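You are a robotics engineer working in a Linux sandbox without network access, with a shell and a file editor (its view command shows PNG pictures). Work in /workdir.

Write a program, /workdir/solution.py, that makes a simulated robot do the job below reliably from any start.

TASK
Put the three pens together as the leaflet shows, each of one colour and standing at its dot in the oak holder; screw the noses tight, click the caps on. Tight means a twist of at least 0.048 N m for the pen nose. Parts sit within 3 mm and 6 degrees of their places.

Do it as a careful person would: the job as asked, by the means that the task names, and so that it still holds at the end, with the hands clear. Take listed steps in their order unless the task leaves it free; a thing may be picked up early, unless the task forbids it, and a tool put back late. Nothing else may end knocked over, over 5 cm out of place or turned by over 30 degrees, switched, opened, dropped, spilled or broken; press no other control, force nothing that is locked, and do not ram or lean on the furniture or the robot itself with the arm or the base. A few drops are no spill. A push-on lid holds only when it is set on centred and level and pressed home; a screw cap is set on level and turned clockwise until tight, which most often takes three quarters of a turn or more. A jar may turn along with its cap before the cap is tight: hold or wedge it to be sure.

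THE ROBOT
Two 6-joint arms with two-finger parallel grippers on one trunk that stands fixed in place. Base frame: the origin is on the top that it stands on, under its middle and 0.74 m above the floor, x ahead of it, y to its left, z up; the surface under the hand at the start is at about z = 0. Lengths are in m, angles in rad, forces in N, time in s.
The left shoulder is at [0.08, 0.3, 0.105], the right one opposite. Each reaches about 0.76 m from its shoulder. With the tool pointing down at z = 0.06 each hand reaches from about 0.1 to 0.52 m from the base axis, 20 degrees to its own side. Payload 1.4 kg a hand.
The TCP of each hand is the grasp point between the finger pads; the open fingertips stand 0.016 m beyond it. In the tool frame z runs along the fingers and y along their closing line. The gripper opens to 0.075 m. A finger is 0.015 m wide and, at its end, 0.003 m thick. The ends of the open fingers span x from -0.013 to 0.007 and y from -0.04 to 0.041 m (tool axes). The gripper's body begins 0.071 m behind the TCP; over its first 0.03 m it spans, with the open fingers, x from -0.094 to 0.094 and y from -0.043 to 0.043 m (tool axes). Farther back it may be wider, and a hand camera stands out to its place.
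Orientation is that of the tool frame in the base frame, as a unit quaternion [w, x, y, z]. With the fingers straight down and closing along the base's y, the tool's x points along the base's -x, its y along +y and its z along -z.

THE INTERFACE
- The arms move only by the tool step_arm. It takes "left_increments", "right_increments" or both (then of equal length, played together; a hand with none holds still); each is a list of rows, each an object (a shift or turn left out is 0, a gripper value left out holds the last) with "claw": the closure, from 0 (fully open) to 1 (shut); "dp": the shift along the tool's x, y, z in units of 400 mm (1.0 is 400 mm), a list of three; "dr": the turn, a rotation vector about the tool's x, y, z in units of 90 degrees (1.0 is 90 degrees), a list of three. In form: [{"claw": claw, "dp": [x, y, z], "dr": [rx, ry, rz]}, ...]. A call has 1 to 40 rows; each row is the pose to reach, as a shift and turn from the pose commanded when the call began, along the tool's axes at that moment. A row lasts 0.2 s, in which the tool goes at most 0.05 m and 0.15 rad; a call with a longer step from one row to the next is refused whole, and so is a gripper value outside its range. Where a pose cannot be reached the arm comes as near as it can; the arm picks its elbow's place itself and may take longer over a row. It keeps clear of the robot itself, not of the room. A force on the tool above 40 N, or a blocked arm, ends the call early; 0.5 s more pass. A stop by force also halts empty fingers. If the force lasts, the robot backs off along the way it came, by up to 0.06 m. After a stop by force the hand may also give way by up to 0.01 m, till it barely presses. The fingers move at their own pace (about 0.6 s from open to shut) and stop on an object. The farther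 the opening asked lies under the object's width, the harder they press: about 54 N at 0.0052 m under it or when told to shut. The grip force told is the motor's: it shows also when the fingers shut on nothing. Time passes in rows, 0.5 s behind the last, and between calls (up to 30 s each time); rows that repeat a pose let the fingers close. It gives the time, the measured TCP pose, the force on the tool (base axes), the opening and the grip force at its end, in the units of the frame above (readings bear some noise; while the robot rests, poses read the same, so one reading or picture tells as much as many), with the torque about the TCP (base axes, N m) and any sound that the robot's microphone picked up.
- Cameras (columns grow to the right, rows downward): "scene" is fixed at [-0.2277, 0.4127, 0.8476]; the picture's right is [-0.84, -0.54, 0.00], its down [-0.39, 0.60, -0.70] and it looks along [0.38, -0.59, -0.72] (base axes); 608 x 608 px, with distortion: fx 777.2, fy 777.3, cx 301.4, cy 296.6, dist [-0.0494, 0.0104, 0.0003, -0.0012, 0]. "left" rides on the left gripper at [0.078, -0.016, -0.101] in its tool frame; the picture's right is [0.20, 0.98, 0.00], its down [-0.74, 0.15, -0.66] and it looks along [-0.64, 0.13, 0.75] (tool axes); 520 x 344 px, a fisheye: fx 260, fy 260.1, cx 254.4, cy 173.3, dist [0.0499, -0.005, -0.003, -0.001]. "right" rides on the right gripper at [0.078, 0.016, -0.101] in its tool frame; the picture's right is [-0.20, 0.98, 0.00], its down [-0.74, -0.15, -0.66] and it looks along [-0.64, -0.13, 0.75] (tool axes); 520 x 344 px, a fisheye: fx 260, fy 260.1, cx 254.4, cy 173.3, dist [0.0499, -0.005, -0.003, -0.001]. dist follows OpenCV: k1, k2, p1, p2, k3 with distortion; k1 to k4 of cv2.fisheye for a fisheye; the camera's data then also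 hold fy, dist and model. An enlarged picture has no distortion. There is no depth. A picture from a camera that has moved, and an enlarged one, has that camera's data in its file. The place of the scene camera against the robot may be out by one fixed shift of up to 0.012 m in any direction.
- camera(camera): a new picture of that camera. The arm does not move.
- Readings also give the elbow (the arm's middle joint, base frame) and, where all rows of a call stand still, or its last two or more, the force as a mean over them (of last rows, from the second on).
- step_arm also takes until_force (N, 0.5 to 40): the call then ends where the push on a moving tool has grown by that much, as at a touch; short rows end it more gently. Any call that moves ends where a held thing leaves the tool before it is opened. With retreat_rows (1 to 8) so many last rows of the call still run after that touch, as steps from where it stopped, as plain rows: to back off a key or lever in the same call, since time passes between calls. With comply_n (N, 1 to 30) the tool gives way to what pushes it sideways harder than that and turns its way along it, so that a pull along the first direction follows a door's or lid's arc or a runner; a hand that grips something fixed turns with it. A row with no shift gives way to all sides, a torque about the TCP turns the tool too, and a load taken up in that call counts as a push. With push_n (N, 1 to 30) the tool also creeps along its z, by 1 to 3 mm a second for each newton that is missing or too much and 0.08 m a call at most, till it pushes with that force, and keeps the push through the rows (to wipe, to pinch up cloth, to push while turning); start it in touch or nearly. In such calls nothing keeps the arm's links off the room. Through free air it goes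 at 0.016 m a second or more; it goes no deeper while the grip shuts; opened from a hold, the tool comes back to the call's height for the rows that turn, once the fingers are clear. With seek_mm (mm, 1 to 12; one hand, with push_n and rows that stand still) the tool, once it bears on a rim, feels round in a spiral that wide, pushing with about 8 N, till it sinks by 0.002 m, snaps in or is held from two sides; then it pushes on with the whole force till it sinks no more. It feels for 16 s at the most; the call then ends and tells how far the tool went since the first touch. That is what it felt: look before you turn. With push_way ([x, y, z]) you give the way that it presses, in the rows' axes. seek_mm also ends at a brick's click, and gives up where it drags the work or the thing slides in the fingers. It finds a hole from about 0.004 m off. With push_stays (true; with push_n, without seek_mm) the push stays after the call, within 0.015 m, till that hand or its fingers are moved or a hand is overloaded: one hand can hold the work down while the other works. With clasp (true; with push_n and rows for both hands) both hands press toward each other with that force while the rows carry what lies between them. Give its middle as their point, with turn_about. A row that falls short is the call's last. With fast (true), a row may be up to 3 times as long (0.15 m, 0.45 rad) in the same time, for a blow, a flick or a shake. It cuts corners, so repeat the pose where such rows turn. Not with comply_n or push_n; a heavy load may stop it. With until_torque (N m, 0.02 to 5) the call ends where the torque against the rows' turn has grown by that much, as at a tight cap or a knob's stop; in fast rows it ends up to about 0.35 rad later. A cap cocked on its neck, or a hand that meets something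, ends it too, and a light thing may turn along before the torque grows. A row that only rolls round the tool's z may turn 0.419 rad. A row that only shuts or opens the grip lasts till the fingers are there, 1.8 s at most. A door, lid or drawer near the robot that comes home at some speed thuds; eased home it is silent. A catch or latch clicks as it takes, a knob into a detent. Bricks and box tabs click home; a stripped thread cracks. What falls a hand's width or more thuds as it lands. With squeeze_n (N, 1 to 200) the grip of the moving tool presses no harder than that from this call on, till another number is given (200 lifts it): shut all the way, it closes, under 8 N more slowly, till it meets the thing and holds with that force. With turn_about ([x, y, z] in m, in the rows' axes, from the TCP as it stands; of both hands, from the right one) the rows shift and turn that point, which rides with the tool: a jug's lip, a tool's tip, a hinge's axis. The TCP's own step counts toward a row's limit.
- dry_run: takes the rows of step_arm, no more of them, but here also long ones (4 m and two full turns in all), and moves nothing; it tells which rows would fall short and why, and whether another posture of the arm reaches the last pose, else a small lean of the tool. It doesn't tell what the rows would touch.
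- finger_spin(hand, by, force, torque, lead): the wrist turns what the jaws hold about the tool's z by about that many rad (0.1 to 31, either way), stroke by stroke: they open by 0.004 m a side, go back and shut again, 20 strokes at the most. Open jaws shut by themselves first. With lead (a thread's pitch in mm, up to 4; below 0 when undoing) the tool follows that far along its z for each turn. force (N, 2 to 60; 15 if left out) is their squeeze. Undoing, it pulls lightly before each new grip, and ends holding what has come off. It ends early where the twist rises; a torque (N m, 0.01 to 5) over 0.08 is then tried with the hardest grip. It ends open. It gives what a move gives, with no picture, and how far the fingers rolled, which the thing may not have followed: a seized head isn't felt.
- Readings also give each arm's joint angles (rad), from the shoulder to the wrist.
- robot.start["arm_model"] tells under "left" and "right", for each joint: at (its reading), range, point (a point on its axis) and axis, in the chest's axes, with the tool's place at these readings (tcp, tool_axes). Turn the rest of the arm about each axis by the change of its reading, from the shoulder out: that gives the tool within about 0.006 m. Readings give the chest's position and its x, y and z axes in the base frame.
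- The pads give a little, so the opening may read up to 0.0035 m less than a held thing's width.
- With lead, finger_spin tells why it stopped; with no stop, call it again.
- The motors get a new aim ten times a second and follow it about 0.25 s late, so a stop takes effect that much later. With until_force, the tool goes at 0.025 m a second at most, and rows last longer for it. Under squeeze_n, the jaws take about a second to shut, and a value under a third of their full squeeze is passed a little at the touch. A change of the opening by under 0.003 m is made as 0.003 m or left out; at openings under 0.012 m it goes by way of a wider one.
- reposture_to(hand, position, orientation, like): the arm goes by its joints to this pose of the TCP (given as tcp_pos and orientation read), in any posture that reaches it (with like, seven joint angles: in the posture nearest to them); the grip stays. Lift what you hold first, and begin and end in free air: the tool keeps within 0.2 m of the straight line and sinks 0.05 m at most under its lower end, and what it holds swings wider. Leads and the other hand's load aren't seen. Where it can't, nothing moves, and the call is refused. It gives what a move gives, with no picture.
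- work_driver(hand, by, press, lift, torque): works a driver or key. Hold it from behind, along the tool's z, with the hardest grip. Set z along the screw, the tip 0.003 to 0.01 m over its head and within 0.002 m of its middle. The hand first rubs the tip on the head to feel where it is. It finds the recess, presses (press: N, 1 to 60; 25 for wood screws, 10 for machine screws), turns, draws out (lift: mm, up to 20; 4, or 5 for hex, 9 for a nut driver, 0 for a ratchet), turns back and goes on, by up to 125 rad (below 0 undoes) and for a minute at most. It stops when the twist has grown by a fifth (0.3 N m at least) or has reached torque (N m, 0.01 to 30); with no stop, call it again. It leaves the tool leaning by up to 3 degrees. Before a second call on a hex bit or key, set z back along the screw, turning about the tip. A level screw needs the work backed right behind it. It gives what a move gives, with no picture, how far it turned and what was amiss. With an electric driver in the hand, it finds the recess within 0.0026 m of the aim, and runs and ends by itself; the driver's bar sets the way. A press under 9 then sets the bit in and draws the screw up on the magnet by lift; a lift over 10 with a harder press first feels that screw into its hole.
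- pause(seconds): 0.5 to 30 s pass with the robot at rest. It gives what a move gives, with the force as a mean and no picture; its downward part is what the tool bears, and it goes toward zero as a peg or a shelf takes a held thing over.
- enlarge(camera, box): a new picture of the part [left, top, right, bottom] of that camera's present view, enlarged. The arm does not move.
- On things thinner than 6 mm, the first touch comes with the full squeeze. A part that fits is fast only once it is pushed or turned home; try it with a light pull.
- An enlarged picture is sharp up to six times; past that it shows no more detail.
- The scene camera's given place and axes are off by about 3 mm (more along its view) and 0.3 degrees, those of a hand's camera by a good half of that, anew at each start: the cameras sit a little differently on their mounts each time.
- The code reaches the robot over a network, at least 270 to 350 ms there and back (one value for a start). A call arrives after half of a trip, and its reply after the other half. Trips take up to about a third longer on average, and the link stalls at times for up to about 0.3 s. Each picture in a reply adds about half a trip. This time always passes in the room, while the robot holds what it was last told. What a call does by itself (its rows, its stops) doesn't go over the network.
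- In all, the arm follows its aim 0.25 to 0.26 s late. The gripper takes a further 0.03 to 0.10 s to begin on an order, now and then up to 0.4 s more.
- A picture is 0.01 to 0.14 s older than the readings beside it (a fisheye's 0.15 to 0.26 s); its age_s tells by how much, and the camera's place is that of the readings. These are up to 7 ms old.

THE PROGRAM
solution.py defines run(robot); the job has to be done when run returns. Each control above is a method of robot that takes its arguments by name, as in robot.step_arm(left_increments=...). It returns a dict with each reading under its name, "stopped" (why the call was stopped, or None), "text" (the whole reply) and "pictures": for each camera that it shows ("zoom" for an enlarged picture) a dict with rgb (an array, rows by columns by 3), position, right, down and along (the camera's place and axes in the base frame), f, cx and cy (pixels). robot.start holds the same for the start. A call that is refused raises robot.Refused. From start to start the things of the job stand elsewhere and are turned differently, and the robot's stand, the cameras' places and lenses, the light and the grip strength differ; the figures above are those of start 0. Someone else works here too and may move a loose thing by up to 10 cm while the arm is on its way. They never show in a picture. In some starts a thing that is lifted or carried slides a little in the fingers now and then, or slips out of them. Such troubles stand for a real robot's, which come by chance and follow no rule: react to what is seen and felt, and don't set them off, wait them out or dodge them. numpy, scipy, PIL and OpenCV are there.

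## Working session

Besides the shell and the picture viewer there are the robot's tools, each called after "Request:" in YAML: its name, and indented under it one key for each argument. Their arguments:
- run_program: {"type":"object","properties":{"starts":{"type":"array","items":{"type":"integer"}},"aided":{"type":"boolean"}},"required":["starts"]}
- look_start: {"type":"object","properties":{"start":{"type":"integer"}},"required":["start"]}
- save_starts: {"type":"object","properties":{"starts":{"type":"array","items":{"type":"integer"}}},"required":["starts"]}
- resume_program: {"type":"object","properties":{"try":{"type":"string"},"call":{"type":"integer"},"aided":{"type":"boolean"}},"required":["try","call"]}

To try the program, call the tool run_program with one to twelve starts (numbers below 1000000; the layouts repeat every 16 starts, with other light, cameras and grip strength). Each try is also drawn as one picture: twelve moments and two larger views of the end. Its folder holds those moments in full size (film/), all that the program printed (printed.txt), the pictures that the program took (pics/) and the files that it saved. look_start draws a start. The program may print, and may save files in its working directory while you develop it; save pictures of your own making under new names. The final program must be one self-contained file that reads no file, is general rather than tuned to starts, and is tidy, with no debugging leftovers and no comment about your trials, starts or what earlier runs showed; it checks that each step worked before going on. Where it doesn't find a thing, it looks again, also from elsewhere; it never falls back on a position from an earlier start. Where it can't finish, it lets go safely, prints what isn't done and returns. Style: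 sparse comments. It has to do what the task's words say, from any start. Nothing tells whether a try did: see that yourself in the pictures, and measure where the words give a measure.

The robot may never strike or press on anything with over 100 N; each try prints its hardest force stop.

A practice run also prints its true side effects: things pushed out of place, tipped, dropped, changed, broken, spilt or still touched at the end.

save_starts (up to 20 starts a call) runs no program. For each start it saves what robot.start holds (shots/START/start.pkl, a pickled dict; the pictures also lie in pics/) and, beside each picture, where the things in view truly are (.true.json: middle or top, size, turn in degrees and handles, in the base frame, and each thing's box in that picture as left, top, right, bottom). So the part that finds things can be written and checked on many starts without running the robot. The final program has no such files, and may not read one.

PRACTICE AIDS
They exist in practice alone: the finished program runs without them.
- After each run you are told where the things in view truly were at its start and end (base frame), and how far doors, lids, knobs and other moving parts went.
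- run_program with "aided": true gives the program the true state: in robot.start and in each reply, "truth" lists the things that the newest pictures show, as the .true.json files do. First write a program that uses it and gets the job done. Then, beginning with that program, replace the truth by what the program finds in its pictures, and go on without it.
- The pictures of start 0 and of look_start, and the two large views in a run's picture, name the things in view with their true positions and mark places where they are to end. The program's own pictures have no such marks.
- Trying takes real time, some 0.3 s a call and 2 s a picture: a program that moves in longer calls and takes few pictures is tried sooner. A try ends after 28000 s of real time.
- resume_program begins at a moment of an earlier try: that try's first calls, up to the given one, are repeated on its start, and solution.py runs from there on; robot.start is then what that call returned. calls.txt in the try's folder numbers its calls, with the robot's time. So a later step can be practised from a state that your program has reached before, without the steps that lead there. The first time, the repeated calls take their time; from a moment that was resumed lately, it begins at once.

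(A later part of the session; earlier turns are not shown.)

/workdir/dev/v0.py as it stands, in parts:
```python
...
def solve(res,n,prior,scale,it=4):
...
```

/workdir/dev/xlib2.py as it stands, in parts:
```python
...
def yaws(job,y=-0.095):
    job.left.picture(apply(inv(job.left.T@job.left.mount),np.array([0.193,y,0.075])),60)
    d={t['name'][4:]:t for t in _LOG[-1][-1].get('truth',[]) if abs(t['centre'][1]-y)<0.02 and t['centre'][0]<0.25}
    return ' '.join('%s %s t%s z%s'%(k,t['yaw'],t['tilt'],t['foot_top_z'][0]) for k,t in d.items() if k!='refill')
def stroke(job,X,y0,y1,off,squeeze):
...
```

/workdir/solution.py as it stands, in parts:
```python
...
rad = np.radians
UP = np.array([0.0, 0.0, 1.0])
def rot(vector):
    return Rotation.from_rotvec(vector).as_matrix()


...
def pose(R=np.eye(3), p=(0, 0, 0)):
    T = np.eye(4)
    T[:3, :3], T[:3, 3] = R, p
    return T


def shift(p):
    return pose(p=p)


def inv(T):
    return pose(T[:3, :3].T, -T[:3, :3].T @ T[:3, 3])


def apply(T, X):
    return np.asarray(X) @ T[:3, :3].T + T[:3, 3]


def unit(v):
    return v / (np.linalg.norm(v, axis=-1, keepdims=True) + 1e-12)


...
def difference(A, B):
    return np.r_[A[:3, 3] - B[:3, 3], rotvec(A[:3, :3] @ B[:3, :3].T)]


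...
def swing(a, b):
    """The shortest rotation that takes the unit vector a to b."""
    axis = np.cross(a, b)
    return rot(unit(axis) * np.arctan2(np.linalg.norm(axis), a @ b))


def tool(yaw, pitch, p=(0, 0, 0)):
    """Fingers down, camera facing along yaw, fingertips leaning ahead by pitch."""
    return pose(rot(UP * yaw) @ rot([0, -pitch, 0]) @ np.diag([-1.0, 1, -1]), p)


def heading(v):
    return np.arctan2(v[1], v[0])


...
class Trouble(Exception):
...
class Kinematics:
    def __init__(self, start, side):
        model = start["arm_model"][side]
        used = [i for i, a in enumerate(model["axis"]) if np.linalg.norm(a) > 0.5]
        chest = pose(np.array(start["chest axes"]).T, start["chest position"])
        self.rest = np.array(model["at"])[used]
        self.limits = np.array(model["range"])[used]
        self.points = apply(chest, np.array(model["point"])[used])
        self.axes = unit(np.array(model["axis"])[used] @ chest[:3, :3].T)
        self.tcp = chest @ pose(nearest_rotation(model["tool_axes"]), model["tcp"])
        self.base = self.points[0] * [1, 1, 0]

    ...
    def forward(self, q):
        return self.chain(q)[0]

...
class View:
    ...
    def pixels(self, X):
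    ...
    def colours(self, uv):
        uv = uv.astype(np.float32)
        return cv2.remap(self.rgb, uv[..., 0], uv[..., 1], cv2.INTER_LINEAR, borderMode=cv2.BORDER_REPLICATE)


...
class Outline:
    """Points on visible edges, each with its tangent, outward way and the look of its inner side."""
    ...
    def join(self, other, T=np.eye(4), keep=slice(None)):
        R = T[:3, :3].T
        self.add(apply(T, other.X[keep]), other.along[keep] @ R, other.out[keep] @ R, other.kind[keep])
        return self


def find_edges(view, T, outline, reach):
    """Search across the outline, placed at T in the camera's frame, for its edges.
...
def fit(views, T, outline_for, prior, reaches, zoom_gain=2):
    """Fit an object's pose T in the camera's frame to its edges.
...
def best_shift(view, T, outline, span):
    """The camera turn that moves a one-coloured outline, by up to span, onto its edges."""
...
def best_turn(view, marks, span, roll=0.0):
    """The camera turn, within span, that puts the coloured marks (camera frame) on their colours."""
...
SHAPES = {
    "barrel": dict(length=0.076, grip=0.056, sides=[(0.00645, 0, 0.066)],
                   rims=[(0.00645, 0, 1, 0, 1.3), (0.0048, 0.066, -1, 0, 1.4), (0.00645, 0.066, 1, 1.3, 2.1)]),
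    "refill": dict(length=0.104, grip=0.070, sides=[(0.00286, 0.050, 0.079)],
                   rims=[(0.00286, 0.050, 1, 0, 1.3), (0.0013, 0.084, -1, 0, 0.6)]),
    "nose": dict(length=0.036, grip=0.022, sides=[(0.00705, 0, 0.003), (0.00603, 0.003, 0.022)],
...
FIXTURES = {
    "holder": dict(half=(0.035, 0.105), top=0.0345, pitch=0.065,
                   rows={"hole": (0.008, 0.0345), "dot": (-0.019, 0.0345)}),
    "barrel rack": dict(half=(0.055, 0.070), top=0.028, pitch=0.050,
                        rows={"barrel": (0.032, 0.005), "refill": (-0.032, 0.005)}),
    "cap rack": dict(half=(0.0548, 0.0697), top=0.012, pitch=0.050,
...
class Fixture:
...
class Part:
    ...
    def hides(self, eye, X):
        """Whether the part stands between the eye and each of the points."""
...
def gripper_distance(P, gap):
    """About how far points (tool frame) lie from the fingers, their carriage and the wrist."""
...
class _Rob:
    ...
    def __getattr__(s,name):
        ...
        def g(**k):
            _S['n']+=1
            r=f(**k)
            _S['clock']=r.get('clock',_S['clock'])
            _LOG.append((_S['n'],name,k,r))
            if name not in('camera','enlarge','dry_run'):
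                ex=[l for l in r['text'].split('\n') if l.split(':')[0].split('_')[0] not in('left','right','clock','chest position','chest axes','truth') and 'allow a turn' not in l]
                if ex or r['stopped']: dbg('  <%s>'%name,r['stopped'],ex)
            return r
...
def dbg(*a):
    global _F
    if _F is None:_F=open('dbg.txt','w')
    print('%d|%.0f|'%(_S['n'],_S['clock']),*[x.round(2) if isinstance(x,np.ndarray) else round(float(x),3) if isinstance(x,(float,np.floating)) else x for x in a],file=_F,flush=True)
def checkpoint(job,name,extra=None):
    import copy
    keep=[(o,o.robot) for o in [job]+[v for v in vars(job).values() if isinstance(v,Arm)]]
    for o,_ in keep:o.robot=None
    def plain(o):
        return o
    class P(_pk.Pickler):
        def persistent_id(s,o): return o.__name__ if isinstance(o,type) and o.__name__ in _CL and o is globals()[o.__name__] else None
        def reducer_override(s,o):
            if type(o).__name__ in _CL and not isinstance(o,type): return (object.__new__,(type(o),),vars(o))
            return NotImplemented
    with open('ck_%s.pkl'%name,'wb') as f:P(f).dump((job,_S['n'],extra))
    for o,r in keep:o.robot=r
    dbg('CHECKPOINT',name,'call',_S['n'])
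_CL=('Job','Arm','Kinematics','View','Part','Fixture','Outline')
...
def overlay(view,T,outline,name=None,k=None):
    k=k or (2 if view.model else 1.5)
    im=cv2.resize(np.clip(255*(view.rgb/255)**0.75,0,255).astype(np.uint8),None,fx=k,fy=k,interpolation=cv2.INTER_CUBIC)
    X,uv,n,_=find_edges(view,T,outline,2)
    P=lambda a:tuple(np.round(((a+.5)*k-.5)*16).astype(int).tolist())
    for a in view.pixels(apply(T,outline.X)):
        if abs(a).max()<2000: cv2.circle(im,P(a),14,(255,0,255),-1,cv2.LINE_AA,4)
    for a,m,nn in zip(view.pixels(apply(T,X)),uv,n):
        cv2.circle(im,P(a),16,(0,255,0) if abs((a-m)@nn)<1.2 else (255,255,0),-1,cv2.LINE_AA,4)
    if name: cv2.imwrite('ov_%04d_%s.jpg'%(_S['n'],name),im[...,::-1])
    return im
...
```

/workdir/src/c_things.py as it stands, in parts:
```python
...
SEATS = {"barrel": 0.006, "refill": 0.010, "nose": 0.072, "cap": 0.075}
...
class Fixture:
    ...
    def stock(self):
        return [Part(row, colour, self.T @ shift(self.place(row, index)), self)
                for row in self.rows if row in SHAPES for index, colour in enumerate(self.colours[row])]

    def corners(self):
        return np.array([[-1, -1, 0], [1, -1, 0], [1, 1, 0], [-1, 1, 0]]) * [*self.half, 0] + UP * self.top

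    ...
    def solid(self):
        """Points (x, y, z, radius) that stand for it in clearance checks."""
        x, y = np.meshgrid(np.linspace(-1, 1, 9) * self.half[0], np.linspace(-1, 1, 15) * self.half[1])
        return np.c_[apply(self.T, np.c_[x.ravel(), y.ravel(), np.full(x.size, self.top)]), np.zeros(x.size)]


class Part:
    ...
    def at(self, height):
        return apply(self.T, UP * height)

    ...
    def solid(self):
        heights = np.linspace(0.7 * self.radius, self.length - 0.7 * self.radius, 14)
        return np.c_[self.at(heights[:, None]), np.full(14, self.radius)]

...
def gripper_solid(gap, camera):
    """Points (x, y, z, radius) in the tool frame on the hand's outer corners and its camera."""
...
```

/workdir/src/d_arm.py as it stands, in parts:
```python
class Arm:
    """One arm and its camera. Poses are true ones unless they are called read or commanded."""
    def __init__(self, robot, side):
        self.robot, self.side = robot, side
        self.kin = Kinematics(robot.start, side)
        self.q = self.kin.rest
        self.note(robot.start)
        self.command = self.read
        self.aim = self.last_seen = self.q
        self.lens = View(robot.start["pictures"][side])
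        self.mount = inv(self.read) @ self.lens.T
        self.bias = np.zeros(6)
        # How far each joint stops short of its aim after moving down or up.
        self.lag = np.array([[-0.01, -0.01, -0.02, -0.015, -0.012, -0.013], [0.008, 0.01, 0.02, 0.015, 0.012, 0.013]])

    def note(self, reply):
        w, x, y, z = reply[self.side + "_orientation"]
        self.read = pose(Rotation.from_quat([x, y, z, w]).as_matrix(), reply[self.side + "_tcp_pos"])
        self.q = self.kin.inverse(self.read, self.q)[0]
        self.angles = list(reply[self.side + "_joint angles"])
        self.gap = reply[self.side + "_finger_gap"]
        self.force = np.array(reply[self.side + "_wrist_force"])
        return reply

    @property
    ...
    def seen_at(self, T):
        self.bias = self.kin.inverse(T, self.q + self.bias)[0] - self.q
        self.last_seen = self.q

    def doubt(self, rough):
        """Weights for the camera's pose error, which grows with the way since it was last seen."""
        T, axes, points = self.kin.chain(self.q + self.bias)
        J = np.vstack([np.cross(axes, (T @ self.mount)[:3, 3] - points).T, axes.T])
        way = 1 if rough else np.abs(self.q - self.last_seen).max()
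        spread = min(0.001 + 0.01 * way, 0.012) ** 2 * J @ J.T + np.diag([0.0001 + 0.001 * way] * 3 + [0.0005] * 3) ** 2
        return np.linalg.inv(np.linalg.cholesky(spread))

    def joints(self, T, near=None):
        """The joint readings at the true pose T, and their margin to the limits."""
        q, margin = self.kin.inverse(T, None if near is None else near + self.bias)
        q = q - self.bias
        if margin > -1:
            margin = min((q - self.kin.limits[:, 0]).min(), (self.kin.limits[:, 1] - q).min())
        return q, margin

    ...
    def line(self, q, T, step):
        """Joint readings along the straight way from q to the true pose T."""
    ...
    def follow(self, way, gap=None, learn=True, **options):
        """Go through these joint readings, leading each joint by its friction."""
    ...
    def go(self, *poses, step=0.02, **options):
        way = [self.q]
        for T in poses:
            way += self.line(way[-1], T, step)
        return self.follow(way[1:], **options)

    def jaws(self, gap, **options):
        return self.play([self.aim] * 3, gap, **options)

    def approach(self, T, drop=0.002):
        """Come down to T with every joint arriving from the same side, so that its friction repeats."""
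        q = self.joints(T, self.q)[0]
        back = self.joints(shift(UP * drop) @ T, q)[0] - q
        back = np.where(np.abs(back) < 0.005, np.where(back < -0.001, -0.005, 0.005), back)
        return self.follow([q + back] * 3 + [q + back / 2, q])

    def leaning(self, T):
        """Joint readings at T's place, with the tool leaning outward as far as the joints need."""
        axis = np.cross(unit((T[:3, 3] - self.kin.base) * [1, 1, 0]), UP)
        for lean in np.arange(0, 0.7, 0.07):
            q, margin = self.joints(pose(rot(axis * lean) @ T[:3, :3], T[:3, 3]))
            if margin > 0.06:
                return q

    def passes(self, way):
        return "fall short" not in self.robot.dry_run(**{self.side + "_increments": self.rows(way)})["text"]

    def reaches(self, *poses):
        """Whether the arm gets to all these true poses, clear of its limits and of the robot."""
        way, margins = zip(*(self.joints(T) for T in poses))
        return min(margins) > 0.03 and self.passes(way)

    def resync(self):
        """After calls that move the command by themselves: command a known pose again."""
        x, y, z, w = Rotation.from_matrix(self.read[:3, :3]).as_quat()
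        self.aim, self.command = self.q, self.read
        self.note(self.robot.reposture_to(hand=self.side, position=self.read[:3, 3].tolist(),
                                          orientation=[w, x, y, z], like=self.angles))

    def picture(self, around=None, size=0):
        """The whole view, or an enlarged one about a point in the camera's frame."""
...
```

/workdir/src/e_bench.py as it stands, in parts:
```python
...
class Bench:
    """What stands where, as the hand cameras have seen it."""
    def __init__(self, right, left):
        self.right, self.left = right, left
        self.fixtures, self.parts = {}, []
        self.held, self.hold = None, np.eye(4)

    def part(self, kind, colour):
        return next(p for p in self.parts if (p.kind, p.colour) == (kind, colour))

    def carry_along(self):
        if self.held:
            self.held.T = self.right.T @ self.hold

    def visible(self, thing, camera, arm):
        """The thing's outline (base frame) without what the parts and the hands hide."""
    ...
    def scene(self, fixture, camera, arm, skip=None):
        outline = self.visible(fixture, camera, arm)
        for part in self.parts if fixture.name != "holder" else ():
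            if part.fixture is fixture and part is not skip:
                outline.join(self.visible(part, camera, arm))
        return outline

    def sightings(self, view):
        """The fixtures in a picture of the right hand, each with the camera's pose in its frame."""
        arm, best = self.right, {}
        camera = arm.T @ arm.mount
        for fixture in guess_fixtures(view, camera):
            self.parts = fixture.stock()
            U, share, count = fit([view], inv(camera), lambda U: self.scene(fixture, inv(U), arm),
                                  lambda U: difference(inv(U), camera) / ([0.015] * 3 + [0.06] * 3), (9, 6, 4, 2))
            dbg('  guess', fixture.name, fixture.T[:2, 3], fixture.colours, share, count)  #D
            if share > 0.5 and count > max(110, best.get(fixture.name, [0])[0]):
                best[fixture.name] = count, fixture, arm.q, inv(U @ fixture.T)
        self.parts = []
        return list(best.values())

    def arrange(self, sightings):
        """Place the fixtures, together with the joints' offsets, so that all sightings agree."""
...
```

```bash
cd /workdir; python3 - <<'E'
s=open('src/e_bench.py').read()
s=s.replace("if share > 0.5 and count > max(110","if share > 0.66 and count > max(110")
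s=s.replace("            dbg('  guess', fixture.name, fixture.T[:2, 3], fixture.colours, share, count)  #D\n","            if share > 0.55: dbg('  guess', fixture.name, fixture.T[:2, 3], share, count)  #D\n")
s=s.replace("""        self.held, self.hold = None, np.eye(4)

""","""        self.held, self.hold = None, np.eye(4)
        self.middles = [0.0]

""")
s+='''
    def look(self, fixture, arm=None, zoom=None, skip=None):
        """Find the hand's true pose from the fixture's edges; zoom is a point and a width to enlarge."""
        arm = arm or self.right
        views = [arm.picture()]
        camera = arm.T @ arm.mount
        self.carry_along()

        def refit(T, rough, reaches):
            weights = arm.doubt(rough)
            return fit(views, T, lambda U: self.scene(fixture, inv(U), arm, skip),
                       lambda U: weights @ difference(inv(U), camera), reaches)

        for rough in (arm.way_since_seen() > 0.3, True):
            T = inv(camera)
            if rough:
                marks = [m for t in (*self.fixtures.values(), *self.parts) if t is not self.held for m in t.marks()]
                T = best_turn(views[0], [(apply(T, X), c) for X, c in marks], rad(9), rad(4)) @ T
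            T, share, count = refit(T, rough, (9, 6, 4, 2) if rough else (6, 3, 2))
            dbg('  look', arm.side, fixture.name, rough, share, count, difference(inv(T), camera) * ([1e3] * 3 + [57.3] * 3))  #D
            if share > 0.55 and count > 40:
                break
        else:
            overlay(views[0], T, self.scene(fixture, inv(T), arm, skip), 'lost')  #D
            raise Trouble(f"the {arm.side} camera does not find the {fixture.name}")
        if zoom:
            X = apply(T, zoom[0])
            views.append(arm.picture(X, max(58, int(zoom[1] * arm.lens.f[0] / np.linalg.norm(X)))))
            T = refit(T, rough, (2, 2))[0]
        arm.seen_at(inv(T) @ inv(arm.mount))
        self.carry_along()
        keep(self, arm, views)  #D
        return views[-1]

    def sight(self, arm, view, part, height, span, lean=0.004):
        """Where the part's point at that height shows, against where it is thought to be.

        Gives two ways across the line of sight (sideways, upward), the offsets along them,
        its lean as a rotation vector, and the share of its outline that was found.
        """
        camera = arm.T @ arm.mount
        anchor = part.T @ shift(UP * height)
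        outline = Outline().join(self.visible(part, camera, arm), inv(anchor))
        if len(outline.X) < 6:
            return np.zeros((2, 3)), np.zeros(2), np.zeros(3), 0.0
        start = inv(camera) @ anchor
        ray, axis = unit(start[:3, 3]), start[:3, 2]
        side = unit(np.cross(axis, ray))
        ways, turns = np.array([side, np.cross(ray, side), ray]), np.array([side, np.cross(axis, side), axis])

        def prior(U):
            d = difference(U, start)
            return np.r_[ways @ d[:3] / [span, span, 1e-5], turns @ d[3:] / [1e-4, lean, 1e-4]]

        T, share, count = fit([view], best_shift(view, start, outline, span) @ start, lambda U: outline, prior, (4, 2, 2))
        d = difference(T, start)
        dbg('    sight', arm.side, str(part), share, count, ways[:2] @ d[:3] * 1e3, 'lean', turns[1] @ d[3:] * 57.3)  #D
        overlay(view, T, outline, arm.side[0] + part.kind)  #D
        return ways[:2] @ camera[:3, :3].T, ways[:2] @ d[:3], camera[:3, :3] @ d[3:], share

    def compare(self, target, height, span):
        """See the held part's foot and the target from both hands; errors common to both cancel."""
        part = self.held
        middle = (part.at(0) + target.at(height)) / 2 if target else part.at(0)
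        width = 0.045 + (abs(part.at(0)[2] - middle[2]) * 2)
        arms = self.right, self.left
        views = [self.look(self.holder, arm, (middle, width)) for arm in arms]
        rise = 0.0
        for thing, z in ([(target, height)] if target else []) + [(part, 0.0)]:
            above = self.sight(self.right, views[0], thing, z, span)
            beside = self.sight(self.left, views[1], thing, z, span, 0.05 if thing is part and part.kind != "nose" else 0.004)
            if min(above[3], beside[3]) < 0.3:
                raise Trouble(f"the {thing} does not show where it should")
            move = np.linalg.solve([above[0][0], *beside[0]], [above[1][0], *beside[1]])
            if thing is target:
                rise = move[2]
                target.T = shift(move - UP * rise) @ target.T
            else:
                part.T = pose(rot(beside[2]) @ part.T[:3, :3], part.at(0) + move - UP * rise)
        self.hold = inv(self.right.T) @ part.T
        self.middles.append(apply(self.hold, UP * part.grip)[1])
        dbg('  hold', apply(self.hold, UP * part.grip) * 1e3, self.hold[:3, 2] * 57.3, 'rise', rise * 1e3)  #D

    def grasp(self, yaw, pitch, X):
        """The hand's pose that has X midway between the pads."""
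        return tool(yaw, pitch, X) @ shift([0, -np.median(self.middles), 0])

    def holding(self, yaw, pitch, X):
        """The hand's pose that has the held part upright with its foot at X."""
        R = tool(yaw, pitch)[:3, :3]
        R = swing(R @ self.hold[:3, 2], UP) @ R
        return pose(R, X - R @ self.hold[:3, 3])

    def obstacles(self, arm, ignore=()):
        other = self.left if arm is self.right else self.right
        things = [t for t in (*self.fixtures.values(), *self.parts)
                  if t not in ignore and not (t is self.held and arm is self.right)]
        return np.vstack([t.solid() for t in things] + [other.solid(other.T, other.gap)])

    def clearance(self, arm, T, gap, obstacles):
        """How far the hand and its load, at T, stay from the obstacles and from the table."""
        hand = arm.solid(T, gap)
        balls = hand[-1:]
        if self.held and arm is self.right:
            load = self.held.solid()
            balls = np.vstack([balls, np.c_[apply(T @ self.hold @ inv(self.held.T), load[:, :3]), load[:, 3]]])
        apart = np.linalg.norm(balls[:, None, :3] - obstacles[:, :3], axis=2) - balls[:, 3:] - obstacles[:, 3]
        fingers = gripper_distance(apply(inv(T), obstacles[:, :3]), gap) - obstacles[:, 3]
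        return min(apart.min(), fingers.min(), (hand[:, 2] - hand[:, 3]).min(), (balls[:, 2] - balls[:, 3]).min())

    def room_behind(self, arm, T, gap):
        """How far the hand stays from the leaflet, should its easel stand right behind the fixtures."""
        back = self.holder.T[:3, 0] * np.sign(self.holder.T[0, 0])
        edge = max((apply(f.T, f.corners()) @ back).max() for f in self.fixtures.values())
        hand = arm.solid(T, gap)
        return (0.89 * (edge + 0.5 * hand[:, 2] - hand[:, :3] @ back) - hand[:, 3]).min()

    def risk(self, arm, poses, gap, ignore=()):
        """Zero for poses well clear of everything, about one where the hand touches."""
        obstacles = self.obstacles(arm, ignore)
        near = min(self.clearance(arm, T, gap, obstacles) for T in poses)
        behind = min(self.room_behind(arm, T, gap) for T in poses)
        return max(0, 1 - near / 0.02) ** 2 + 0.2 * max(0, 1 - behind / 0.015)
'''
open('src/e_bench.py','w').write(s)
s=open('src/d_arm.py').read()
s=s.replace('''    def doubt(self, rough):''','''    def solid(self, T, gap):
        points = gripper_solid(gap, self.mount[:3, 3])
        return np.c_[apply(T, points[:, :3]), points[:, 3]]

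    def way_since_seen(self):
        return np.abs(self.q - self.last_seen).max()

    def doubt(self, rough):''')
s=s.replace("way = 1 if rough else np.abs(self.q - self.last_seen).max()","way = 1 if rough else self.way_since_seen()")
s=s.replace('''        self.force = np.array(reply[self.side + "_wrist_force"])
''','''        self.force = np.array(reply[self.side + "_wrist_force"])
        self.twist = reply[self.side + "_ft_torque"][2]
''')
s=s.replace('''    def jaws(self''','''    def sweep(self, *corners):
        """Joint readings from the present ones through the corners, in steps that a row can take."""
        way = [self.q]
        for q in corners:
            far = np.linalg.norm(self.kin.forward(q)[:3, 3] - self.kin.forward(way[-1])[:3, 3])
            way += list(np.linspace(way[-1], q, 2 + int(max(np.linalg.norm(q - way[-1]) / 0.085, far / 0.018)))[1:])
        return way[1:]

    def settle(self, T, tolerance, tries=4):
        for _ in range(tries):
            miss = difference(self.T, T)
            if np.linalg.norm(miss[:3]) < tolerance and np.linalg.norm(miss[3:]) < 0.012:
                break
            self.go(T, step=0.004)

    def push(self, force, rows=3, **options):
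        """Press straight down with that force."""
        way = (self.T[:3, :3].T @ -UP).tolist()
        reply = self.note(self.robot.step_arm(**{self.side + "_increments": [{"dp": [0, 0, 0]}] * rows},
                                              push_n=force, push_way=way, **options))
        self.aim, self.command = self.q, self.read
        return reply

    def jaws(self''')
open('src/d_arm.py','w').write(s)
E
cat > src/f_job.py <<'E'


OPEN = 0.03
PITCH = {"barrel": rad(20), "refill": rad(20), "nose": 0.0, "cap": rad(10)}
TIGHT = 0.048
SCREW_PRESS = 28

# Places (x, y, yaw) of the right hand from which it searches the table.
LOOKOUTS = [(0.2, -0.36, -80), (0.2, -0.13, -80), (0.2, -0.19, 80), (0.19, 0.0, 90), (0.19, 0.05, 80)]
MORE_LOOKOUTS = [(0.16, 0.09, 90), (0.22, -0.05, 60), (0.22, -0.12, 90), (0.22, -0.25, 90), (0.22, -0.2, -60),
                 (0.22, -0.3, -90), (0.22, -0.43, -80), (0.16, -0.5, 0)]


class Job:
    def __init__(self, robot):
        self.robot = robot
        self.right, self.left = Arm(robot, "right"), Arm(robot, "left")
        self.bench = Bench(self.right, self.left)
        self.done = []
        self.watching = None

    def survey(self):
        arm, bench = self.right, self.bench
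        sightings = bench.sightings(arm.lens)
        for number, (x, y, yaw) in enumerate(LOOKOUTS + MORE_LOOKOUTS):
            if number >= len(LOOKOUTS) and len({s[1].name for s in sightings}) == len(FIXTURES):
                break
            q = arm.leaning(tool(rad(yaw), 0, [x, y, 0.16]))
            if q is not None and arm.passes(arm.sweep(q)):
                arm.follow(arm.sweep(q))
                sightings += bench.sightings(arm.picture())
        missing = set(FIXTURES) - {s[1].name for s in sightings}
        if missing:
            raise Trouble("could not find the " + " and the ".join(sorted(missing)))
        bench.arrange(sightings)

    def travel(self, arm, T, gap=None):
        """Go to T over everything, by the safest of some ways that the arm can take."""
        bench, start = self.bench, arm.T
        end = arm.joints(T)[0]
        ways = [arm.sweep(end)]
        for rise, bulge in itertools.product((0, 0.02, 0.04, 0.06, 0.09, 0.12), (0, 0.025, -0.025)):
            height = min(start[2, 3], T[2, 3]) + rise
            tops = [arm.leaning(shift(UP * max(0, height - U[2, 3])) @ U) for U in (start, T)]
            if all(q is not None for q in tops):
                middle = arm.kin.forward(np.mean(tops, 0) + arm.bias)
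                out = unit((middle[:3, 3] - arm.kin.base) * [1, 1, 0])
                over = arm.leaning(shift(out * bulge) @ middle)
                if over is not None:
                    ways.append(arm.sweep(tops[0], over, tops[1], end))

        def cost(way):
            poses = [arm.kin.forward(q + arm.bias) for q in way]
            between = [U for U in poses if min(np.linalg.norm((U - E)[:2, 3]) for E in (start, T)) > 0.008]
            return bench.risk(arm, between or poses[-1:], max(arm.gap, gap or 0)) + 0.001 * len(way)

        for value, way in sorted(((cost(way), way) for way in ways), key=lambda c: c[0])[:8]:
            if value < 0.9 and arm.passes(way):
                dbg('travel', arm.side, T[:3, 3], 'cost', value, len(way), 'top', max(arm.kin.forward(q)[2, 3] for q in way))  #D
                arm.follow(way, gap)
                return
        dbg('costs', sorted(round(cost(w), 2) for w in ways))  #D
        raise Trouble(f"the {arm.side} arm finds no free way")

    def stand_aside(self):
        """Take the left hand out of the right one's way."""
        arm = self.left
        T = tool(0, rad(10), arm.kin.base + [0.15, 0.07, 0.16])
        if self.watching is None:
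            arm.follow(arm.sweep(arm.leaning(T)))
        elif self.watching >= 0:
            self.travel(arm, T)
        self.watching = -1

    def watch(self, index):
        """Bring the left camera to a side view of that pen's place."""
        arm, bench = self.left, self.bench
        if self.watching == index:
            return
        hole = self.hole(index) * [1, 1, 0]
        row = bench.holder.T[:3, 1] * np.sign(bench.holder.T[:3, 1] @ (arm.kin.base - hole))
        probe = hole + np.linspace(0.07, 0.12, 6)[:, None] * UP
        others = [p for p in bench.parts if np.linalg.norm(p.at(0)[:2] - hole[:2]) > 0.02 and p is not bench.held]
        options = []
        for turn, far in itertools.product(rad([0, 7, -7, 14]), (0.2, 0.23)):
            way = rot(UP * turn) @ row
            T = tool(heading(-way), rad(40), hole + way * far + UP * 0.145)
            hidden = sum(p.hides((T @ arm.mount)[:3, 3], probe).mean() for p in others)
            options.append((bench.risk(arm, [T], arm.gap) + 0.3 * hidden + far + 0.1 * abs(turn), T))
        self.travel(arm, self.first_in_reach(arm, [(cost, [T], T) for cost, T in options]))
        self.watching = index
        bench.look(bench.holder, arm)

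    def first_in_reach(self, arm, options):
        """Of (cost, poses, result), the result with the least cost whose poses the arm reaches."""
        for cost, poses, result in sorted(options, key=lambda o: o[0]):
            if cost < 1.3 and arm.reaches(*poses):
                dbg('choice', arm.side, cost, heading(-poses[0][:3, 0]) * 57.3, poses[0][:3, 3])  #D
                return result
        raise Trouble(f"the {arm.side} arm cannot reach that place")

    def hole(self, index):
        return apply(self.bench.holder.T, self.bench.holder.place("hole", index))

    def seat(self, kind, index):
        return shift(self.hole(index) * [1, 1, 0] + UP * SEATS[kind])

    def fetch(self, part, index):
        """Pick the part up. Gives the hand's yaw against the part's fixture."""
        arm, bench, rack = self.right, self.bench, part.fixture
        pitch, facing = PITCH[part.kind], heading(rack.T[:3, 0])
        over = max(p.at(p.length)[2] for p in bench.parts if p.fixture is rack) + 0.032 - part.at(part.grip)[2]
        options = []
        # A cap's clip lies along its rack's x: the pads must miss it.
        for turn in rad([-34, -17, 0, 17, 34] if part.kind == "cap" else np.arange(-120, 121, 15)):
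            G = bench.grasp(facing + turn, pitch, part.at(part.grip))
            poses = [shift(UP * over) @ G, G]
            cost = bench.risk(arm, poses, OPEN, [part, rack]) - 0.1 * min(0.3, *(arm.joints(T)[1] for T in poses))
            if part.kind == "cap":
                poses += [tool(heading(bench.holder.T[:3, 0]) + turn, pitch, self.hole(index) + UP * z) for z in (0.08, 0.135)]
            options.append((cost, poses, (turn, G)))
        turn, G = self.first_in_reach(arm, options)
        self.travel(arm, shift(UP * over) @ G, OPEN)
        bench.look(rack)
        for height, tolerance in ((part.length - part.grip + 0.024, 0.002), (0.012, 0.002), (0, 0.001)):
            arm.go(shift(UP * height) @ G, step=0.007)
            bench.look(rack)
            arm.settle(shift(UP * height) @ G, tolerance)
        arm.jaws(0, squeeze_n=200)
        dbg('shut', str(part), arm.gap * 1e3, difference(arm.T, G)[:3] * 1e3)  #D
        if abs(arm.gap - (2 * part.radius - 0.0012)) > 0.0015:
            arm.jaws(OPEN)
            raise Trouble(f"the fingers did not close on the {part}")
        bench.look(rack, skip=part)
        bench.held, bench.hold = part, inv(arm.T) @ part.T
        arm.go(shift(UP * (part.shown[0] + 0.014)) @ arm.T, step=0.005)
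        part.shown[0] = 0
        bench.carry_along()
        return turn

    def bring(self, part, index, mouth, turns=rad([0, -15, 15, 30, -30])):
        """Carry the part to above the pen's place, whose top is at the height mouth."""
        arm, bench = self.right, self.bench
        facing, pitch, place = heading(bench.holder.T[:3, 0]), PITCH[part.kind], self.hole(index) * [1, 1, 0]
        pen = [p for p in bench.parts if np.linalg.norm(p.at(0)[:2] - place[:2]) < 0.02]
        lowest = SEATS[part.kind] + 0.024 * (part.kind == "refill")
        options = []
        for turn in turns:
            poses = [bench.holding(facing + turn, pitch, place + UP * z) for z in (mouth + 0.012, lowest)]
            options.append((bench.risk(arm, poses, OPEN, [bench.holder, *pen]) + 0.1 * abs(turn), poses, turn))
        self.yaw = facing + self.first_in_reach(arm, options)
        self.travel(arm, bench.holding(self.yaw, pitch, place + UP * (mouth + 0.012)))
        bench.look(bench.holder)
        self.watch(index)

    def holding(self, X, z):
        return self.bench.holding(self.yaw, PITCH[self.bench.held.kind], [X[0], X[1], z])

    def align(self, index, target, height, z, tolerance, span=0.002):
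        """Hold the part's foot at the height z, over the target's point or over the hole."""
        bench, part = self.bench, self.bench.held
        for attempt in range(9):
            X = target.at(height) if target else self.hole(index)
            self.right.approach(self.holding(X, z))
            bench.compare(target, height, span if attempt == 0 else 0.002)
            X = target.at(height) if target else self.hole(index)
            miss = part.at(0) - [X[0], X[1], z]
            dbg('align', str(part), attempt, miss * 1e3, 'tilt', part.T[:2, 2] * 57.3)  #D
            truth(X)  #D
            if np.hypot(*miss[:2]) < tolerance * (1 + attempt / 8) and abs(miss[2]) < 0.0015 and part.T[2, 2] > np.cos(rad(1.5)):
                break
        return X

    def lower(self, X, z):
        """Lower the part's foot toward the height z. Gives by how much it stays above."""
        self.right.go(self.holding(X, z), step=0.002, learn=False)
        self.bench.carry_along()
        dbg('lower', z, (self.bench.held.at(0) - [X[0], X[1], z]) * 1e3, 'F', self.right.force)  #D
        return self.bench.held.at(0)[2] - z

    def feel_in(self, X, mouth, depth):
        """Let the part feel its way into the opening under it. Tells whether it went that deep."""
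        arm, bench = self.right, self.bench
        if self.lower(X, mouth - 0.006) > 0.003:
            arm.push(10, seek_mm=3)
            arm.resync()
            bench.look(bench.holder)
            dbg('seek', (bench.held.at(0) - X) * 1e3, bench.held.at(0)[2])  #D
            if bench.held.at(0)[2] > mouth - 0.004:
                return False
        return bench.held.at(0)[2] < mouth - depth or self.lower(X, mouth - depth) < 0.006

    def let_go(self, index):
        arm, bench, part = self.right, self.bench, self.bench.held
        arm.resync()
        arm.jaws(OPEN)
        bench.held = None
        self.seated(part, index)
        self.withdraw(part.at(part.length)[2])

    def withdraw(self, top):
        arm = self.right
        arm.go(shift(UP * max(0.005, top + 0.024 - arm.T[2, 3])) @ arm.T, step=0.006)

    def seated(self, part, index):
        """Note the part as sitting in its pen, with what it covers and what covers it."""
        bench = self.bench
        part.T, part.fixture = self.seat(part.kind, index), bench.holder
        pen = [p for p in bench.parts if p.colour == part.colour and p.fixture is bench.holder]
        for p in pen:
            p.T = self.seat(p.kind, index)
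            p.shown = [max(0, bench.holder.top - SEATS[p.kind]), p.length]
            if p.kind == "refill":
                p.shown[0] = SEATS["barrel"] + SHAPES["barrel"]["length"] - SEATS["refill"]

    def check_seat(self, part, tolerance):
        bench = self.bench
        height = (max(part.band[0], part.shown[0]) + part.band[1]) / 2
        view = bench.look(bench.holder, self.left, (part.at(height), 0.075))
        _, offset, lean, share = bench.sight(self.left, view, part, height, 0.004, 0.02)
        dbg('CHECK', str(part), offset * 1e3, np.linalg.norm(lean) * 57.3, share)  #D
        truth(part.at(0))  #D
        if share < 0.3 or abs(offset[1]) > tolerance or abs(offset[0]) > 0.003:
            raise Trouble(f"the {part} does not sit in its place")

    def insert(self, part, index):
        """A barrel into its hole, or a refill into its barrel."""
        bench = self.bench
        barrel = bench.part("barrel", part.colour) if part.kind == "refill" else None
        mouth = barrel.at(barrel.length)[2] if barrel else bench.holder.top
        self.stand_aside()
        self.fetch(part, index)
        self.bring(part, index, mouth)
        self.align(index, barrel, 0.066, mouth + 0.008, 0.002, span=0.008)
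        for _ in range(4):
            X = self.align(index, barrel, 0.066, mouth + 0.0025, 0.0005)
            if self.feel_in(X, mouth, part.grip - 0.022 if barrel else 0.027):
                break
            self.right.go(self.holding(X, mouth + 0.006), step=0.003)
        else:
            raise Trouble(f"the {part} does not go in")
        self.let_go(index)
        self.check_seat(part, 0.002)

    def mount_nose(self, nose, index):
        arm, bench = self.right, self.bench
        barrel, refill = bench.part("barrel", nose.colour), bench.part("refill", nose.colour)
        tip, stub = refill.at(refill.length)[2], barrel.at(barrel.length)[2]
        self.fetch(nose, index)
        self.bring(nose, index, tip, rad([30, 15, 45, 0]))
        for attempt in range(6):
            X = self.align(index, refill, 0.078, tip + 0.004, 0.0007, span=0.006)
            aside = 0.0015 * min(attempt, 1) * np.array([np.cos(2.4 * attempt), np.sin(2.4 * attempt), 0])
            if self.lower(X + aside, tip - 0.018) < 0.003:
                break
            arm.go(self.holding(X, tip + 0.004), step=0.003)
        else:
            raise Trouble(f"the {nose} does not pass over the refill")
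        refill.shown = [0, 0]
        for _ in range(8):
            X = self.align(index, barrel, 0.066, stub + 0.002, 0.0003)
            self.lower(X, stub - 0.009)
            self.yaw -= rad(15)
            if self.lower(X, stub - 0.009) < 0.005:
                break
            arm.go(self.holding(X, stub + 0.003), step=0.003, learn=False)
            self.yaw += rad(15)
        else:
            raise Trouble(f"the {nose} does not go onto the thread")
        ck(self, 'on_' + nose.colour)  #D
        self.screw(nose, index)

    def stroke_range(self, X):
        """The yaws between which the hand can turn about the upright line through X."""
        arm, bench = self.right, self.bench
        pen = [p for p in bench.parts if np.linalg.norm(p.at(0)[:2] - X[:2]) < 0.02]
        ends = [self.yaw, self.yaw]
        for end, step in ((0, -rad(15)), (1, rad(15))):
            while ends[1] - ends[0] < rad(119):
                poses = [bench.grasp(ends[end] + step, 0, X - UP * down) for down in (0, 0.04)]
                if ends[end] + step < self.yaw - rad(46) or bench.risk(arm, poses[:1], OPEN, pen) > 0.6 or not arm.reaches(*poses):
                    break
                ends[end] += step
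        dbg('range', np.array(ends) * 57.3)  #D
        return ends

    def stroke(self, X, first, last, depth):
        """Turn clockwise while pressing down. Gives the mean press and twist."""
        arm, bench = self.right, self.bench
        arm.go(bench.grasp(first, 0, X - UP * depth), step=0.003, learn=False)
        felt = []
        for yaw in np.linspace(first, last, 8)[1:]:
            way = arm.line(arm.aim, bench.grasp(yaw, 0, X - UP * depth), 0.01)
            stopped = arm.play([*way, way[-1], way[-1]])["stopped"]
            felt.append((arm.force[2], arm.twist))
            if stopped:
                break
        arm.resync()
        return np.mean(felt[1:] or felt, 0)

    def screw(self, nose, index):
        """Screw the nose home. The press keeps the barrel from turning until the twist is well past tight."""
        arm, bench = self.right, self.bench
        X = self.seat("nose", index)[:3, 3] + UP * (nose.grip + 0.001)
        low, high = self.stroke_range(X)
        depth, twists = 0.02, []
        if self.yaw > low + 0.1:
            self.stroke(X, self.yaw, low, 0.012)
        bench.held = None
        self.seated(nose, index)
        for number in range(24):
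            arm.jaws(0.024)
            G = bench.grasp(high, 0, X)
            arm.go(G)
            bench.look(bench.holder)
            arm.settle(G, 0.0012)
            arm.jaws(0, squeeze_n=54)
            press, twist = self.stroke(X, high, low, depth)
            depth = min(0.045, depth * np.clip(SCREW_PRESS / max(press, 1), 0.7, 1.4))
            twists.append(twist)
            gain = twist - np.median(twists[:5])
            dbg('stroke', number, 'press', press, 'twist', twist, 'gain', gain, 'depth', depth)  #D
            truth(X, True)  #D
            if number > 5 and min(twists[-2:]) - np.median(twists[:5]) > TIGHT:
                break
        else:
            raise Trouble(f"the {nose} does not come tight")
        arm.jaws(OPEN)
        self.withdraw(SEATS["refill"] + SHAPES["refill"]["length"])
        self.check_seat(nose, 0.0015)

    def mount_cap(self, cap, index):
        arm, bench = self.right, self.bench
        nose, tip = bench.part("nose", cap.colour), SEATS["refill"] + SHAPES["refill"]["length"]
        turn = self.fetch(cap, index)
        self.bring(cap, index, tip, [turn])
        for _ in range(4):
            X = self.align(index, nose, 0.012, tip + 0.006, 0.001, span=0.006)
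            if self.lower(X, tip - 0.014) < 0.004 and self.lower(X, SEATS["cap"] + 0.001) < 0.006:
                break
            arm.go(self.holding(X, tip + 0.006), step=0.003)
        else:
            raise Trouble(f"the {cap} does not go over the nose")
        if not any("snap" in arm.push(force, rows=8)["text"] for force in (18, 24, 30, 30)):
            raise Trouble(f"the {cap} does not click")
        self.let_go(index)
        self.check_seat(cap, 0.0015)

    def steps(self):
        """The leaflet's order; among the pens, the one farthest from the left camera first."""
        order = sorted(range(3), key=lambda i: -np.linalg.norm(self.hole(i) - self.left.kin.base))
        return [(self.bench.part(kind, self.bench.holder.colours["dot"][i]), i) for kind in SHAPES for i in order]

    def assemble(self):
        for part, index in self.steps():
            if part not in self.done:
                ck(self, '%02d' % len(self.done))  #D
                {"nose": self.mount_nose, "cap": self.mount_cap}.get(part.kind, self.insert)(part, index)
                self.done.append(part)
E
cat > dev/harness.py <<'E'


# ---------------- development harness ----------------
import pickle as _pk, time as _time, os as _os, sys as _sys, traceback as _tb
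np.set_printoptions(precision=4, suppress=True, linewidth=200)
_LOG=[];_VIEWS=[];_S={'n':0,'clock':0,'pic':0,'truth':[]}
class _Rob:
    def __init__(s,r): s._r=r; s.start=r.start; s.Refused=r.Refused
    def __getattr__(s,name):
        f=getattr(s._r,name)
        def g(**k):
            _S['n']+=1
            r=f(**k)
            _S['clock']=r.get('clock',_S['clock'])
            if r.get('truth'): _S['truth']=r['truth']
            _LOG.append((_S['n'],name,k,{a:b for a,b in r.items() if a!='pictures'}))
            if name not in('camera','enlarge','dry_run'):
                ex=[l for l in r['text'].split('\n') if l.split(':')[0].split('_')[0] not in('left','right','clock','chest position','chest axes','truth') and 'allow a turn' not in l]
                if ex or r['stopped']: dbg('  <%s>'%name,ex or r['stopped'])
            return r
        return g
_F=None
def dbg(*a):
    global _F
    if _F is None:_F=open('dbg.txt','w')
    print('%d|%.0f|'%(_S['n'],_S['clock']),*[x.round(2) if isinstance(x,np.ndarray) else round(float(x),3) if isinstance(x,(float,np.floating)) else x for x in a],file=_F,flush=True)
_CL=('Job','Arm','Kinematics','View','Part','Fixture','Outline','Bench')
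def _dump(obj,f):
    class P(_pk.Pickler):
        def persistent_id(s,o):
            if isinstance(o,_Rob): return 'robot'
            return o.__name__ if isinstance(o,type) and o.__name__ in _CL else None
        def reducer_override(s,o):
            if type(o).__name__ in _CL and not isinstance(o,type):
                d=vars(o)
                if type(o).__name__=='View': d=dict(d,rgb=d['rgb'].astype(np.uint8) if o.__dict__.get('kept') else np.zeros(d['rgb'].shape[:2]+(0,),np.uint8))
                return (object.__new__,(type(o),),d)
            return NotImplemented
    P(f).dump(obj)
def _load(f,robot=None):
    class U(_pk.Unpickler):
        def persistent_load(s,n): return robot if n=='robot' else globals()[n]
    return U(f).load()
def ck(job,name):
    with open('ck_%s.pkl'%name,'wb') as f:_dump((job,_S['n']),f)
    dbg('CHECKPOINT',name,'call',_S['n'])
def restore(path,robot):
    job,_S['n']=_load(open(path,'rb'),robot)
    return job
def keep(bench,arm,views):
    if KEEP and len(views)>1:
        for v in views:v.kept=True
        _os.makedirs('kept',exist_ok=True)
        with open('kept/%04d.pkl'%_S['n'],'wb') as f:_dump((bench,arm,views),f)
def truth(X,fresh=False):
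    if not _S['truth']: return
    if fresh: _S['job'].left.picture(np.array([0,0,1.]),58)
    dbg('      T',' | '.join('%s %d %d z%d y%d t%d'%(t['name'][4:],t['centre'][0]*1e3+.5,np.floor(t['centre'][1]*1e3+.5),t['foot_top_z'][0]*1e3+.5,t['yaw'],t['tilt']) for t in _S['truth'] if np.hypot(t['centre'][0]-X[0],t['centre'][1]-X[1])<0.03 and t['name'].startswith('pen')))
def overlay(view,T,outline,name=None,k=None):
    if name and not OVERLAYS and name!='lost': return
    k=k or (2 if view.model else 1)
    im=cv2.resize(np.clip(255*(view.rgb/255)**0.75,0,255).astype(np.uint8),None,fx=k,fy=k,interpolation=cv2.INTER_CUBIC)
    X,uv,n,_=find_edges(view,T,outline,2)
    P=lambda a:tuple(np.round(((a+.5)*k-.5)*16).astype(int).tolist())
    for a in view.pixels(apply(T,outline.X)):
        if abs(a).max()<2000: cv2.circle(im,P(a),14,(255,0,255),-1,cv2.LINE_AA,4)
    for a,m,nn in zip(view.pixels(apply(T,X)),uv,n):
        cv2.circle(im,P(a),16,(0,255,0) if abs((a-m)@nn)<1.5 else (255,255,0),-1,cv2.LINE_AA,4)
    if name: cv2.imwrite('ov_%04d_%s.jpg'%(_S['n'],name),im[...,::-1])
    return im
def run(robot):
    rob=_Rob(robot);t=_time.time()
    try: devrun(rob)
    except Exception as e:
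        dbg('EXC',_tb.format_exc(limit=-5));print('EXC',repr(e))
    finally:
        dbg('real time',_time.time()-t,'cpu',_time.process_time())
        _pk.dump(_LOG,open('log.pkl','wb'))
KEEP=OVERLAYS=True
E
cat > dev/main.py <<'E'
def devrun(robot):
    if CK: job=restore(CK,robot)
    else: job=Job(robot)
    _S['job']=job
    if not CK: job.survey()
    job.assemble()
E
cat > dev/build.sh <<'E'
#!/bin/bash
# usage: build.sh [run-prefix checkpoint [main file]]
cd /workdir; CK=None; [ -n "$2" ] && CK="'$(ls -d /workdir/runs/$1*|head -1)/ck_$2.pkl'" && grep "CHECKPOINT $2" runs/$1*/dbg.txt
(cat src/[a-f]_*.py dev/harness.py; echo "CK=$CK"; cat ${3:-dev/main.py}) > solution.py; python3 -m py_compile solution.py
E
dev/build.sh
cat > dev/fake.py <<'E'
# kinematic stand-in: tests planning without the simulator
exec(open('solution.py').read())
import pickle,time
def dbg(*a): print(*[x.round(3) if isinstance(x,np.ndarray) else round(float(x),3) if isinstance(x,(float,np.floating)) else x for x in a])
ck=lambda *a:None
class R: start=pickle.load(open('shots/0/start.pkl','rb'))
def play(s,aims,gap=None,**o):
    assert (np.array(aims)>s.kin.limits[:,0]-0.05).all() and (np.array(aims)<s.kin.limits[:,1]+0.05).all(),aims[-1]
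    s.q=s.aim=np.array(aims[-1]);s.read=s.command=s.kin.forward(s.q)
    if gap is not None: s.gap=gap or 2*cur[0].radius-0.0012
    s.force=np.array([0,0,28]);cur[1]+=1;s.twist=0.06 if cur[1]<90 else 0.14
    return {'stopped':None,'text':''}
Arm.play=play;Arm.passes=lambda s,w:True;Arm.resync=lambda s:None;Arm.push=lambda s,*a,**k:{'text':'snap'}
Arm.follow=lambda s,way,gap=None,learn=True,**o:s.play(way,gap)
Bench.look=lambda s,*a,**k:s.carry_along();Bench.compare=lambda s,*a:s.carry_along();Job.check_seat=lambda *a:None
job=Job(R);b=job.bench
for n,y,c in(('holder',-0.16,{'dot':'green red blue'}),('barrel rack',0.075,{'barrel':'red blue green','refill':'blue red green'}),('cap rack',-0.395,{'cap':'green blue red','nose':'blue green red'})):
    b.fixtures[n]=Fixture(n,shift([0.185,y,0]),{k:v.split() for k,v in c.items()});b.parts+=b.fixtures[n].stock()
b.holder=b.fixtures['holder']
job.right.q=job.right.leaning(tool(rad(80),0,[0.19,0.05,0.16]))
f=Job.fetch;cur=[None,0]
def fetch(s,p,i): cur[:]=p,0;print('==',p,round(time.process_time()));return f(s,p,i)
Job.fetch=fetch
job.assemble()
E
python3 dev/fake.py | grep -v "^align\|^lower\|^stroke\|^shut"
```

```text
== green barrel 1
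choice right 0.051 105.008 [0.217 0.125 0.141]
travel right [0.217 0.125 0.141] cost 0.01 7 top 0.157
choice right 0.635 0.0 [ 0.193 -0.225  0.102]
travel right [ 0.193 -0.225  0.102] cost 0.034 34 top 0.186
choice left 0.2 -90.007 [ 0.193 -0.025  0.145]
travel left [ 0.193 -0.025  0.145] cost 0.032 32 top 0.207
travel left [0.21 0.37 0.16] cost 0.032 32 top 0.207
== red barrel 2
choice right 0.003 -0.0 [0.217 0.025 0.141]
travel right [0.217 0.025 0.141] cost 0.021 21 top 0.159
choice right 0.635 -0.0 [ 0.193 -0.16   0.102]
travel right [ 0.193 -0.16   0.102] cost 0.017 17 top 0.134
choice left 0.2 -90.007 [0.193 0.04  0.145]
travel left [0.193 0.04  0.145] cost 0.025 25 top 0.185
travel left [0.21 0.37 0.16] cost 0.025 25 top 0.185
== blue barrel 3
choice right -0.01 -0.0 [0.217 0.075 0.141]
travel right [0.217 0.075 0.141] cost 0.021 21 top 0.16
choice right 0.635 -0.0 [ 0.193 -0.095  0.102]
travel right [ 0.193 -0.095  0.102] cost 0.017 17 top 0.133
choice left 0.2 -90.007 [0.193 0.105 0.145]
travel left [0.193 0.105 0.145] cost 0.02 20 top 0.165
travel left [0.21 0.37 0.16] cost 0.02 20 top 0.165
== green refill 4
choice right -0.03 75.006 [0.153 0.125 0.141]
travel right [0.153 0.125 0.141] cost 0.022 22 top 0.16
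choice right 0.0 -0.0 [ 0.193 -0.225  0.17 ]
travel right [ 0.193 -0.225  0.17 ] cost 0.03 30 top 0.217
choice left 0.2 -90.007 [ 0.193 -0.025  0.145]
travel left [ 0.193 -0.025  0.145] cost 0.032 32 top 0.207
travel left [0.21 0.37 0.16] cost 0.032 32 top 0.207
== red refill 5
choice right -0.03 75.006 [0.153 0.075 0.141]
travel right [0.153 0.075 0.141] cost 0.023 23 top 0.182
choice right 0.0 -0.0 [ 0.193 -0.16   0.17 ]
travel right [ 0.193 -0.16   0.17 ] cost 0.024 24 top 0.194
choice left 0.2 -90.007 [0.193 0.04  0.145]
travel left [0.193 0.04  0.145] cost 0.025 25 top 0.185
travel left [0.21 0.37 0.16] cost 0.025 25 top 0.185
== blue refill 6
choice right -0.03 30.002 [0.153 0.025 0.141]
travel right [0.153 0.025 0.141] cost 0.015 15 top 0.168
choice right 0.0 -0.0 [ 0.193 -0.095  0.17 ]
travel right [ 0.193 -0.095  0.17 ] cost 0.014 14 top 0.181
choice left 0.2 -90.007 [0.193 0.105 0.145]
travel left [0.193 0.105 0.145] cost 0.019 19 top 0.16
== green nose 7
choice right 0.282 -90.007 [ 0.153 -0.395  0.103]
travel right [ 0.153 -0.395  0.103] cost 0.033 33 top 0.166
choice right 0.0 -0.0 [ 0.193 -0.225  0.148]
travel right [ 0.193 -0.225  0.148] cost 0.033 27 top 0.168
choice left 0.212 -83.006 [ 0.169 -0.026  0.145]
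travel left [ 0.169 -0.026  0.145] cost 0.011 11 top 0.146
range [-60.004  60.004]
== red nose 8
choice right 0.032 -90.007 [ 0.153 -0.345  0.103]
travel right [ 0.153 -0.345  0.103] cost 0.028 28 top 0.166
choice right 0.0 -0.0 [ 0.193 -0.16   0.148]
travel right [ 0.193 -0.16   0.148] cost 0.096 28 top 0.154
choice left 0.212 -83.006 [0.169 0.039 0.145]
travel left [0.169 0.039 0.145] cost 0.004 4 top 0.147
range [-60.004  60.004]
== blue nose 9
choice right 0.018 -75.006 [ 0.153 -0.445  0.103]
travel right [ 0.153 -0.445  0.103] cost 0.032 32 top 0.163
choice right 0.0 -0.0 [ 0.193 -0.095  0.148]
travel right [ 0.193 -0.095  0.148] cost 0.229 35 top 0.17
choice left 0.2 -90.007 [0.193 0.105 0.145]
travel left [0.193 0.105 0.145] cost 0.008 8 top 0.145
range [-60.004  60.004]
== green cap 10
choice right 0.264 -0.0 [ 0.217 -0.445  0.103]
travel right [ 0.217 -0.445  0.103] cost 0.046 46 top 0.194
choice right 0.0 0.0 [ 0.193 -0.225  0.166]
travel right [ 0.193 -0.225  0.166] cost 0.031 31 top 0.189
choice left 0.212 -83.006 [ 0.169 -0.026  0.145]
travel left [ 0.169 -0.026  0.145] cost 0.011 11 top 0.146
== red cap 10
choice right 0.264 -0.0 [ 0.217 -0.345  0.103]
travel right [ 0.217 -0.345  0.103] cost 0.022 22 top 0.193
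choice right 0.0 0.0 [ 0.193 -0.16   0.166]
travel right [ 0.193 -0.16   0.166] cost 0.028 28 top 0.186
choice left 0.212 -83.006 [0.169 0.039 0.145]
travel left [0.169 0.039 0.145] cost 0.004 4 top 0.147
== blue cap 11
choice right 0.227 -0.0 [ 0.217 -0.395  0.103]
travel right [ 0.217 -0.395  0.103] cost 0.03 30 top 0.193
choice right 0.0 0.0 [ 0.193 -0.095  0.166]
travel right [ 0.193 -0.095  0.166] cost 0.037 37 top 0.187
choice left 0.2 -90.007 [0.193 0.105 0.145]
travel left [0.193 0.105 0.145] cost 0.008 8 top 0.145
```

```bash
cd /workdir; python3 - <<'E'
s=open('src/e_bench.py').read()
s=s.replace(", (hand[:, 2] - hand[:, 3]).min(), (balls[:, 2] - balls[:, 3]).min())",", (hand[:, 2] - hand[:, 3]).min())")
open('src/e_bench.py','w').write(s)
s=open('src/f_job.py').read()
s=s.replace("""        for turn in turns:
            poses = [bench.holding(facing""","""        for rank, turn in enumerate(turns):
            poses = [bench.holding(facing""").replace("[bench.holder, *pen]) + 0.1 * abs(turn), poses, turn))","[bench.holder, *pen]) + 0.03 * rank, poses, turn))")
open('src/f_job.py','w').write(s)
E
dev/build.sh
```

```text
(no output)
```

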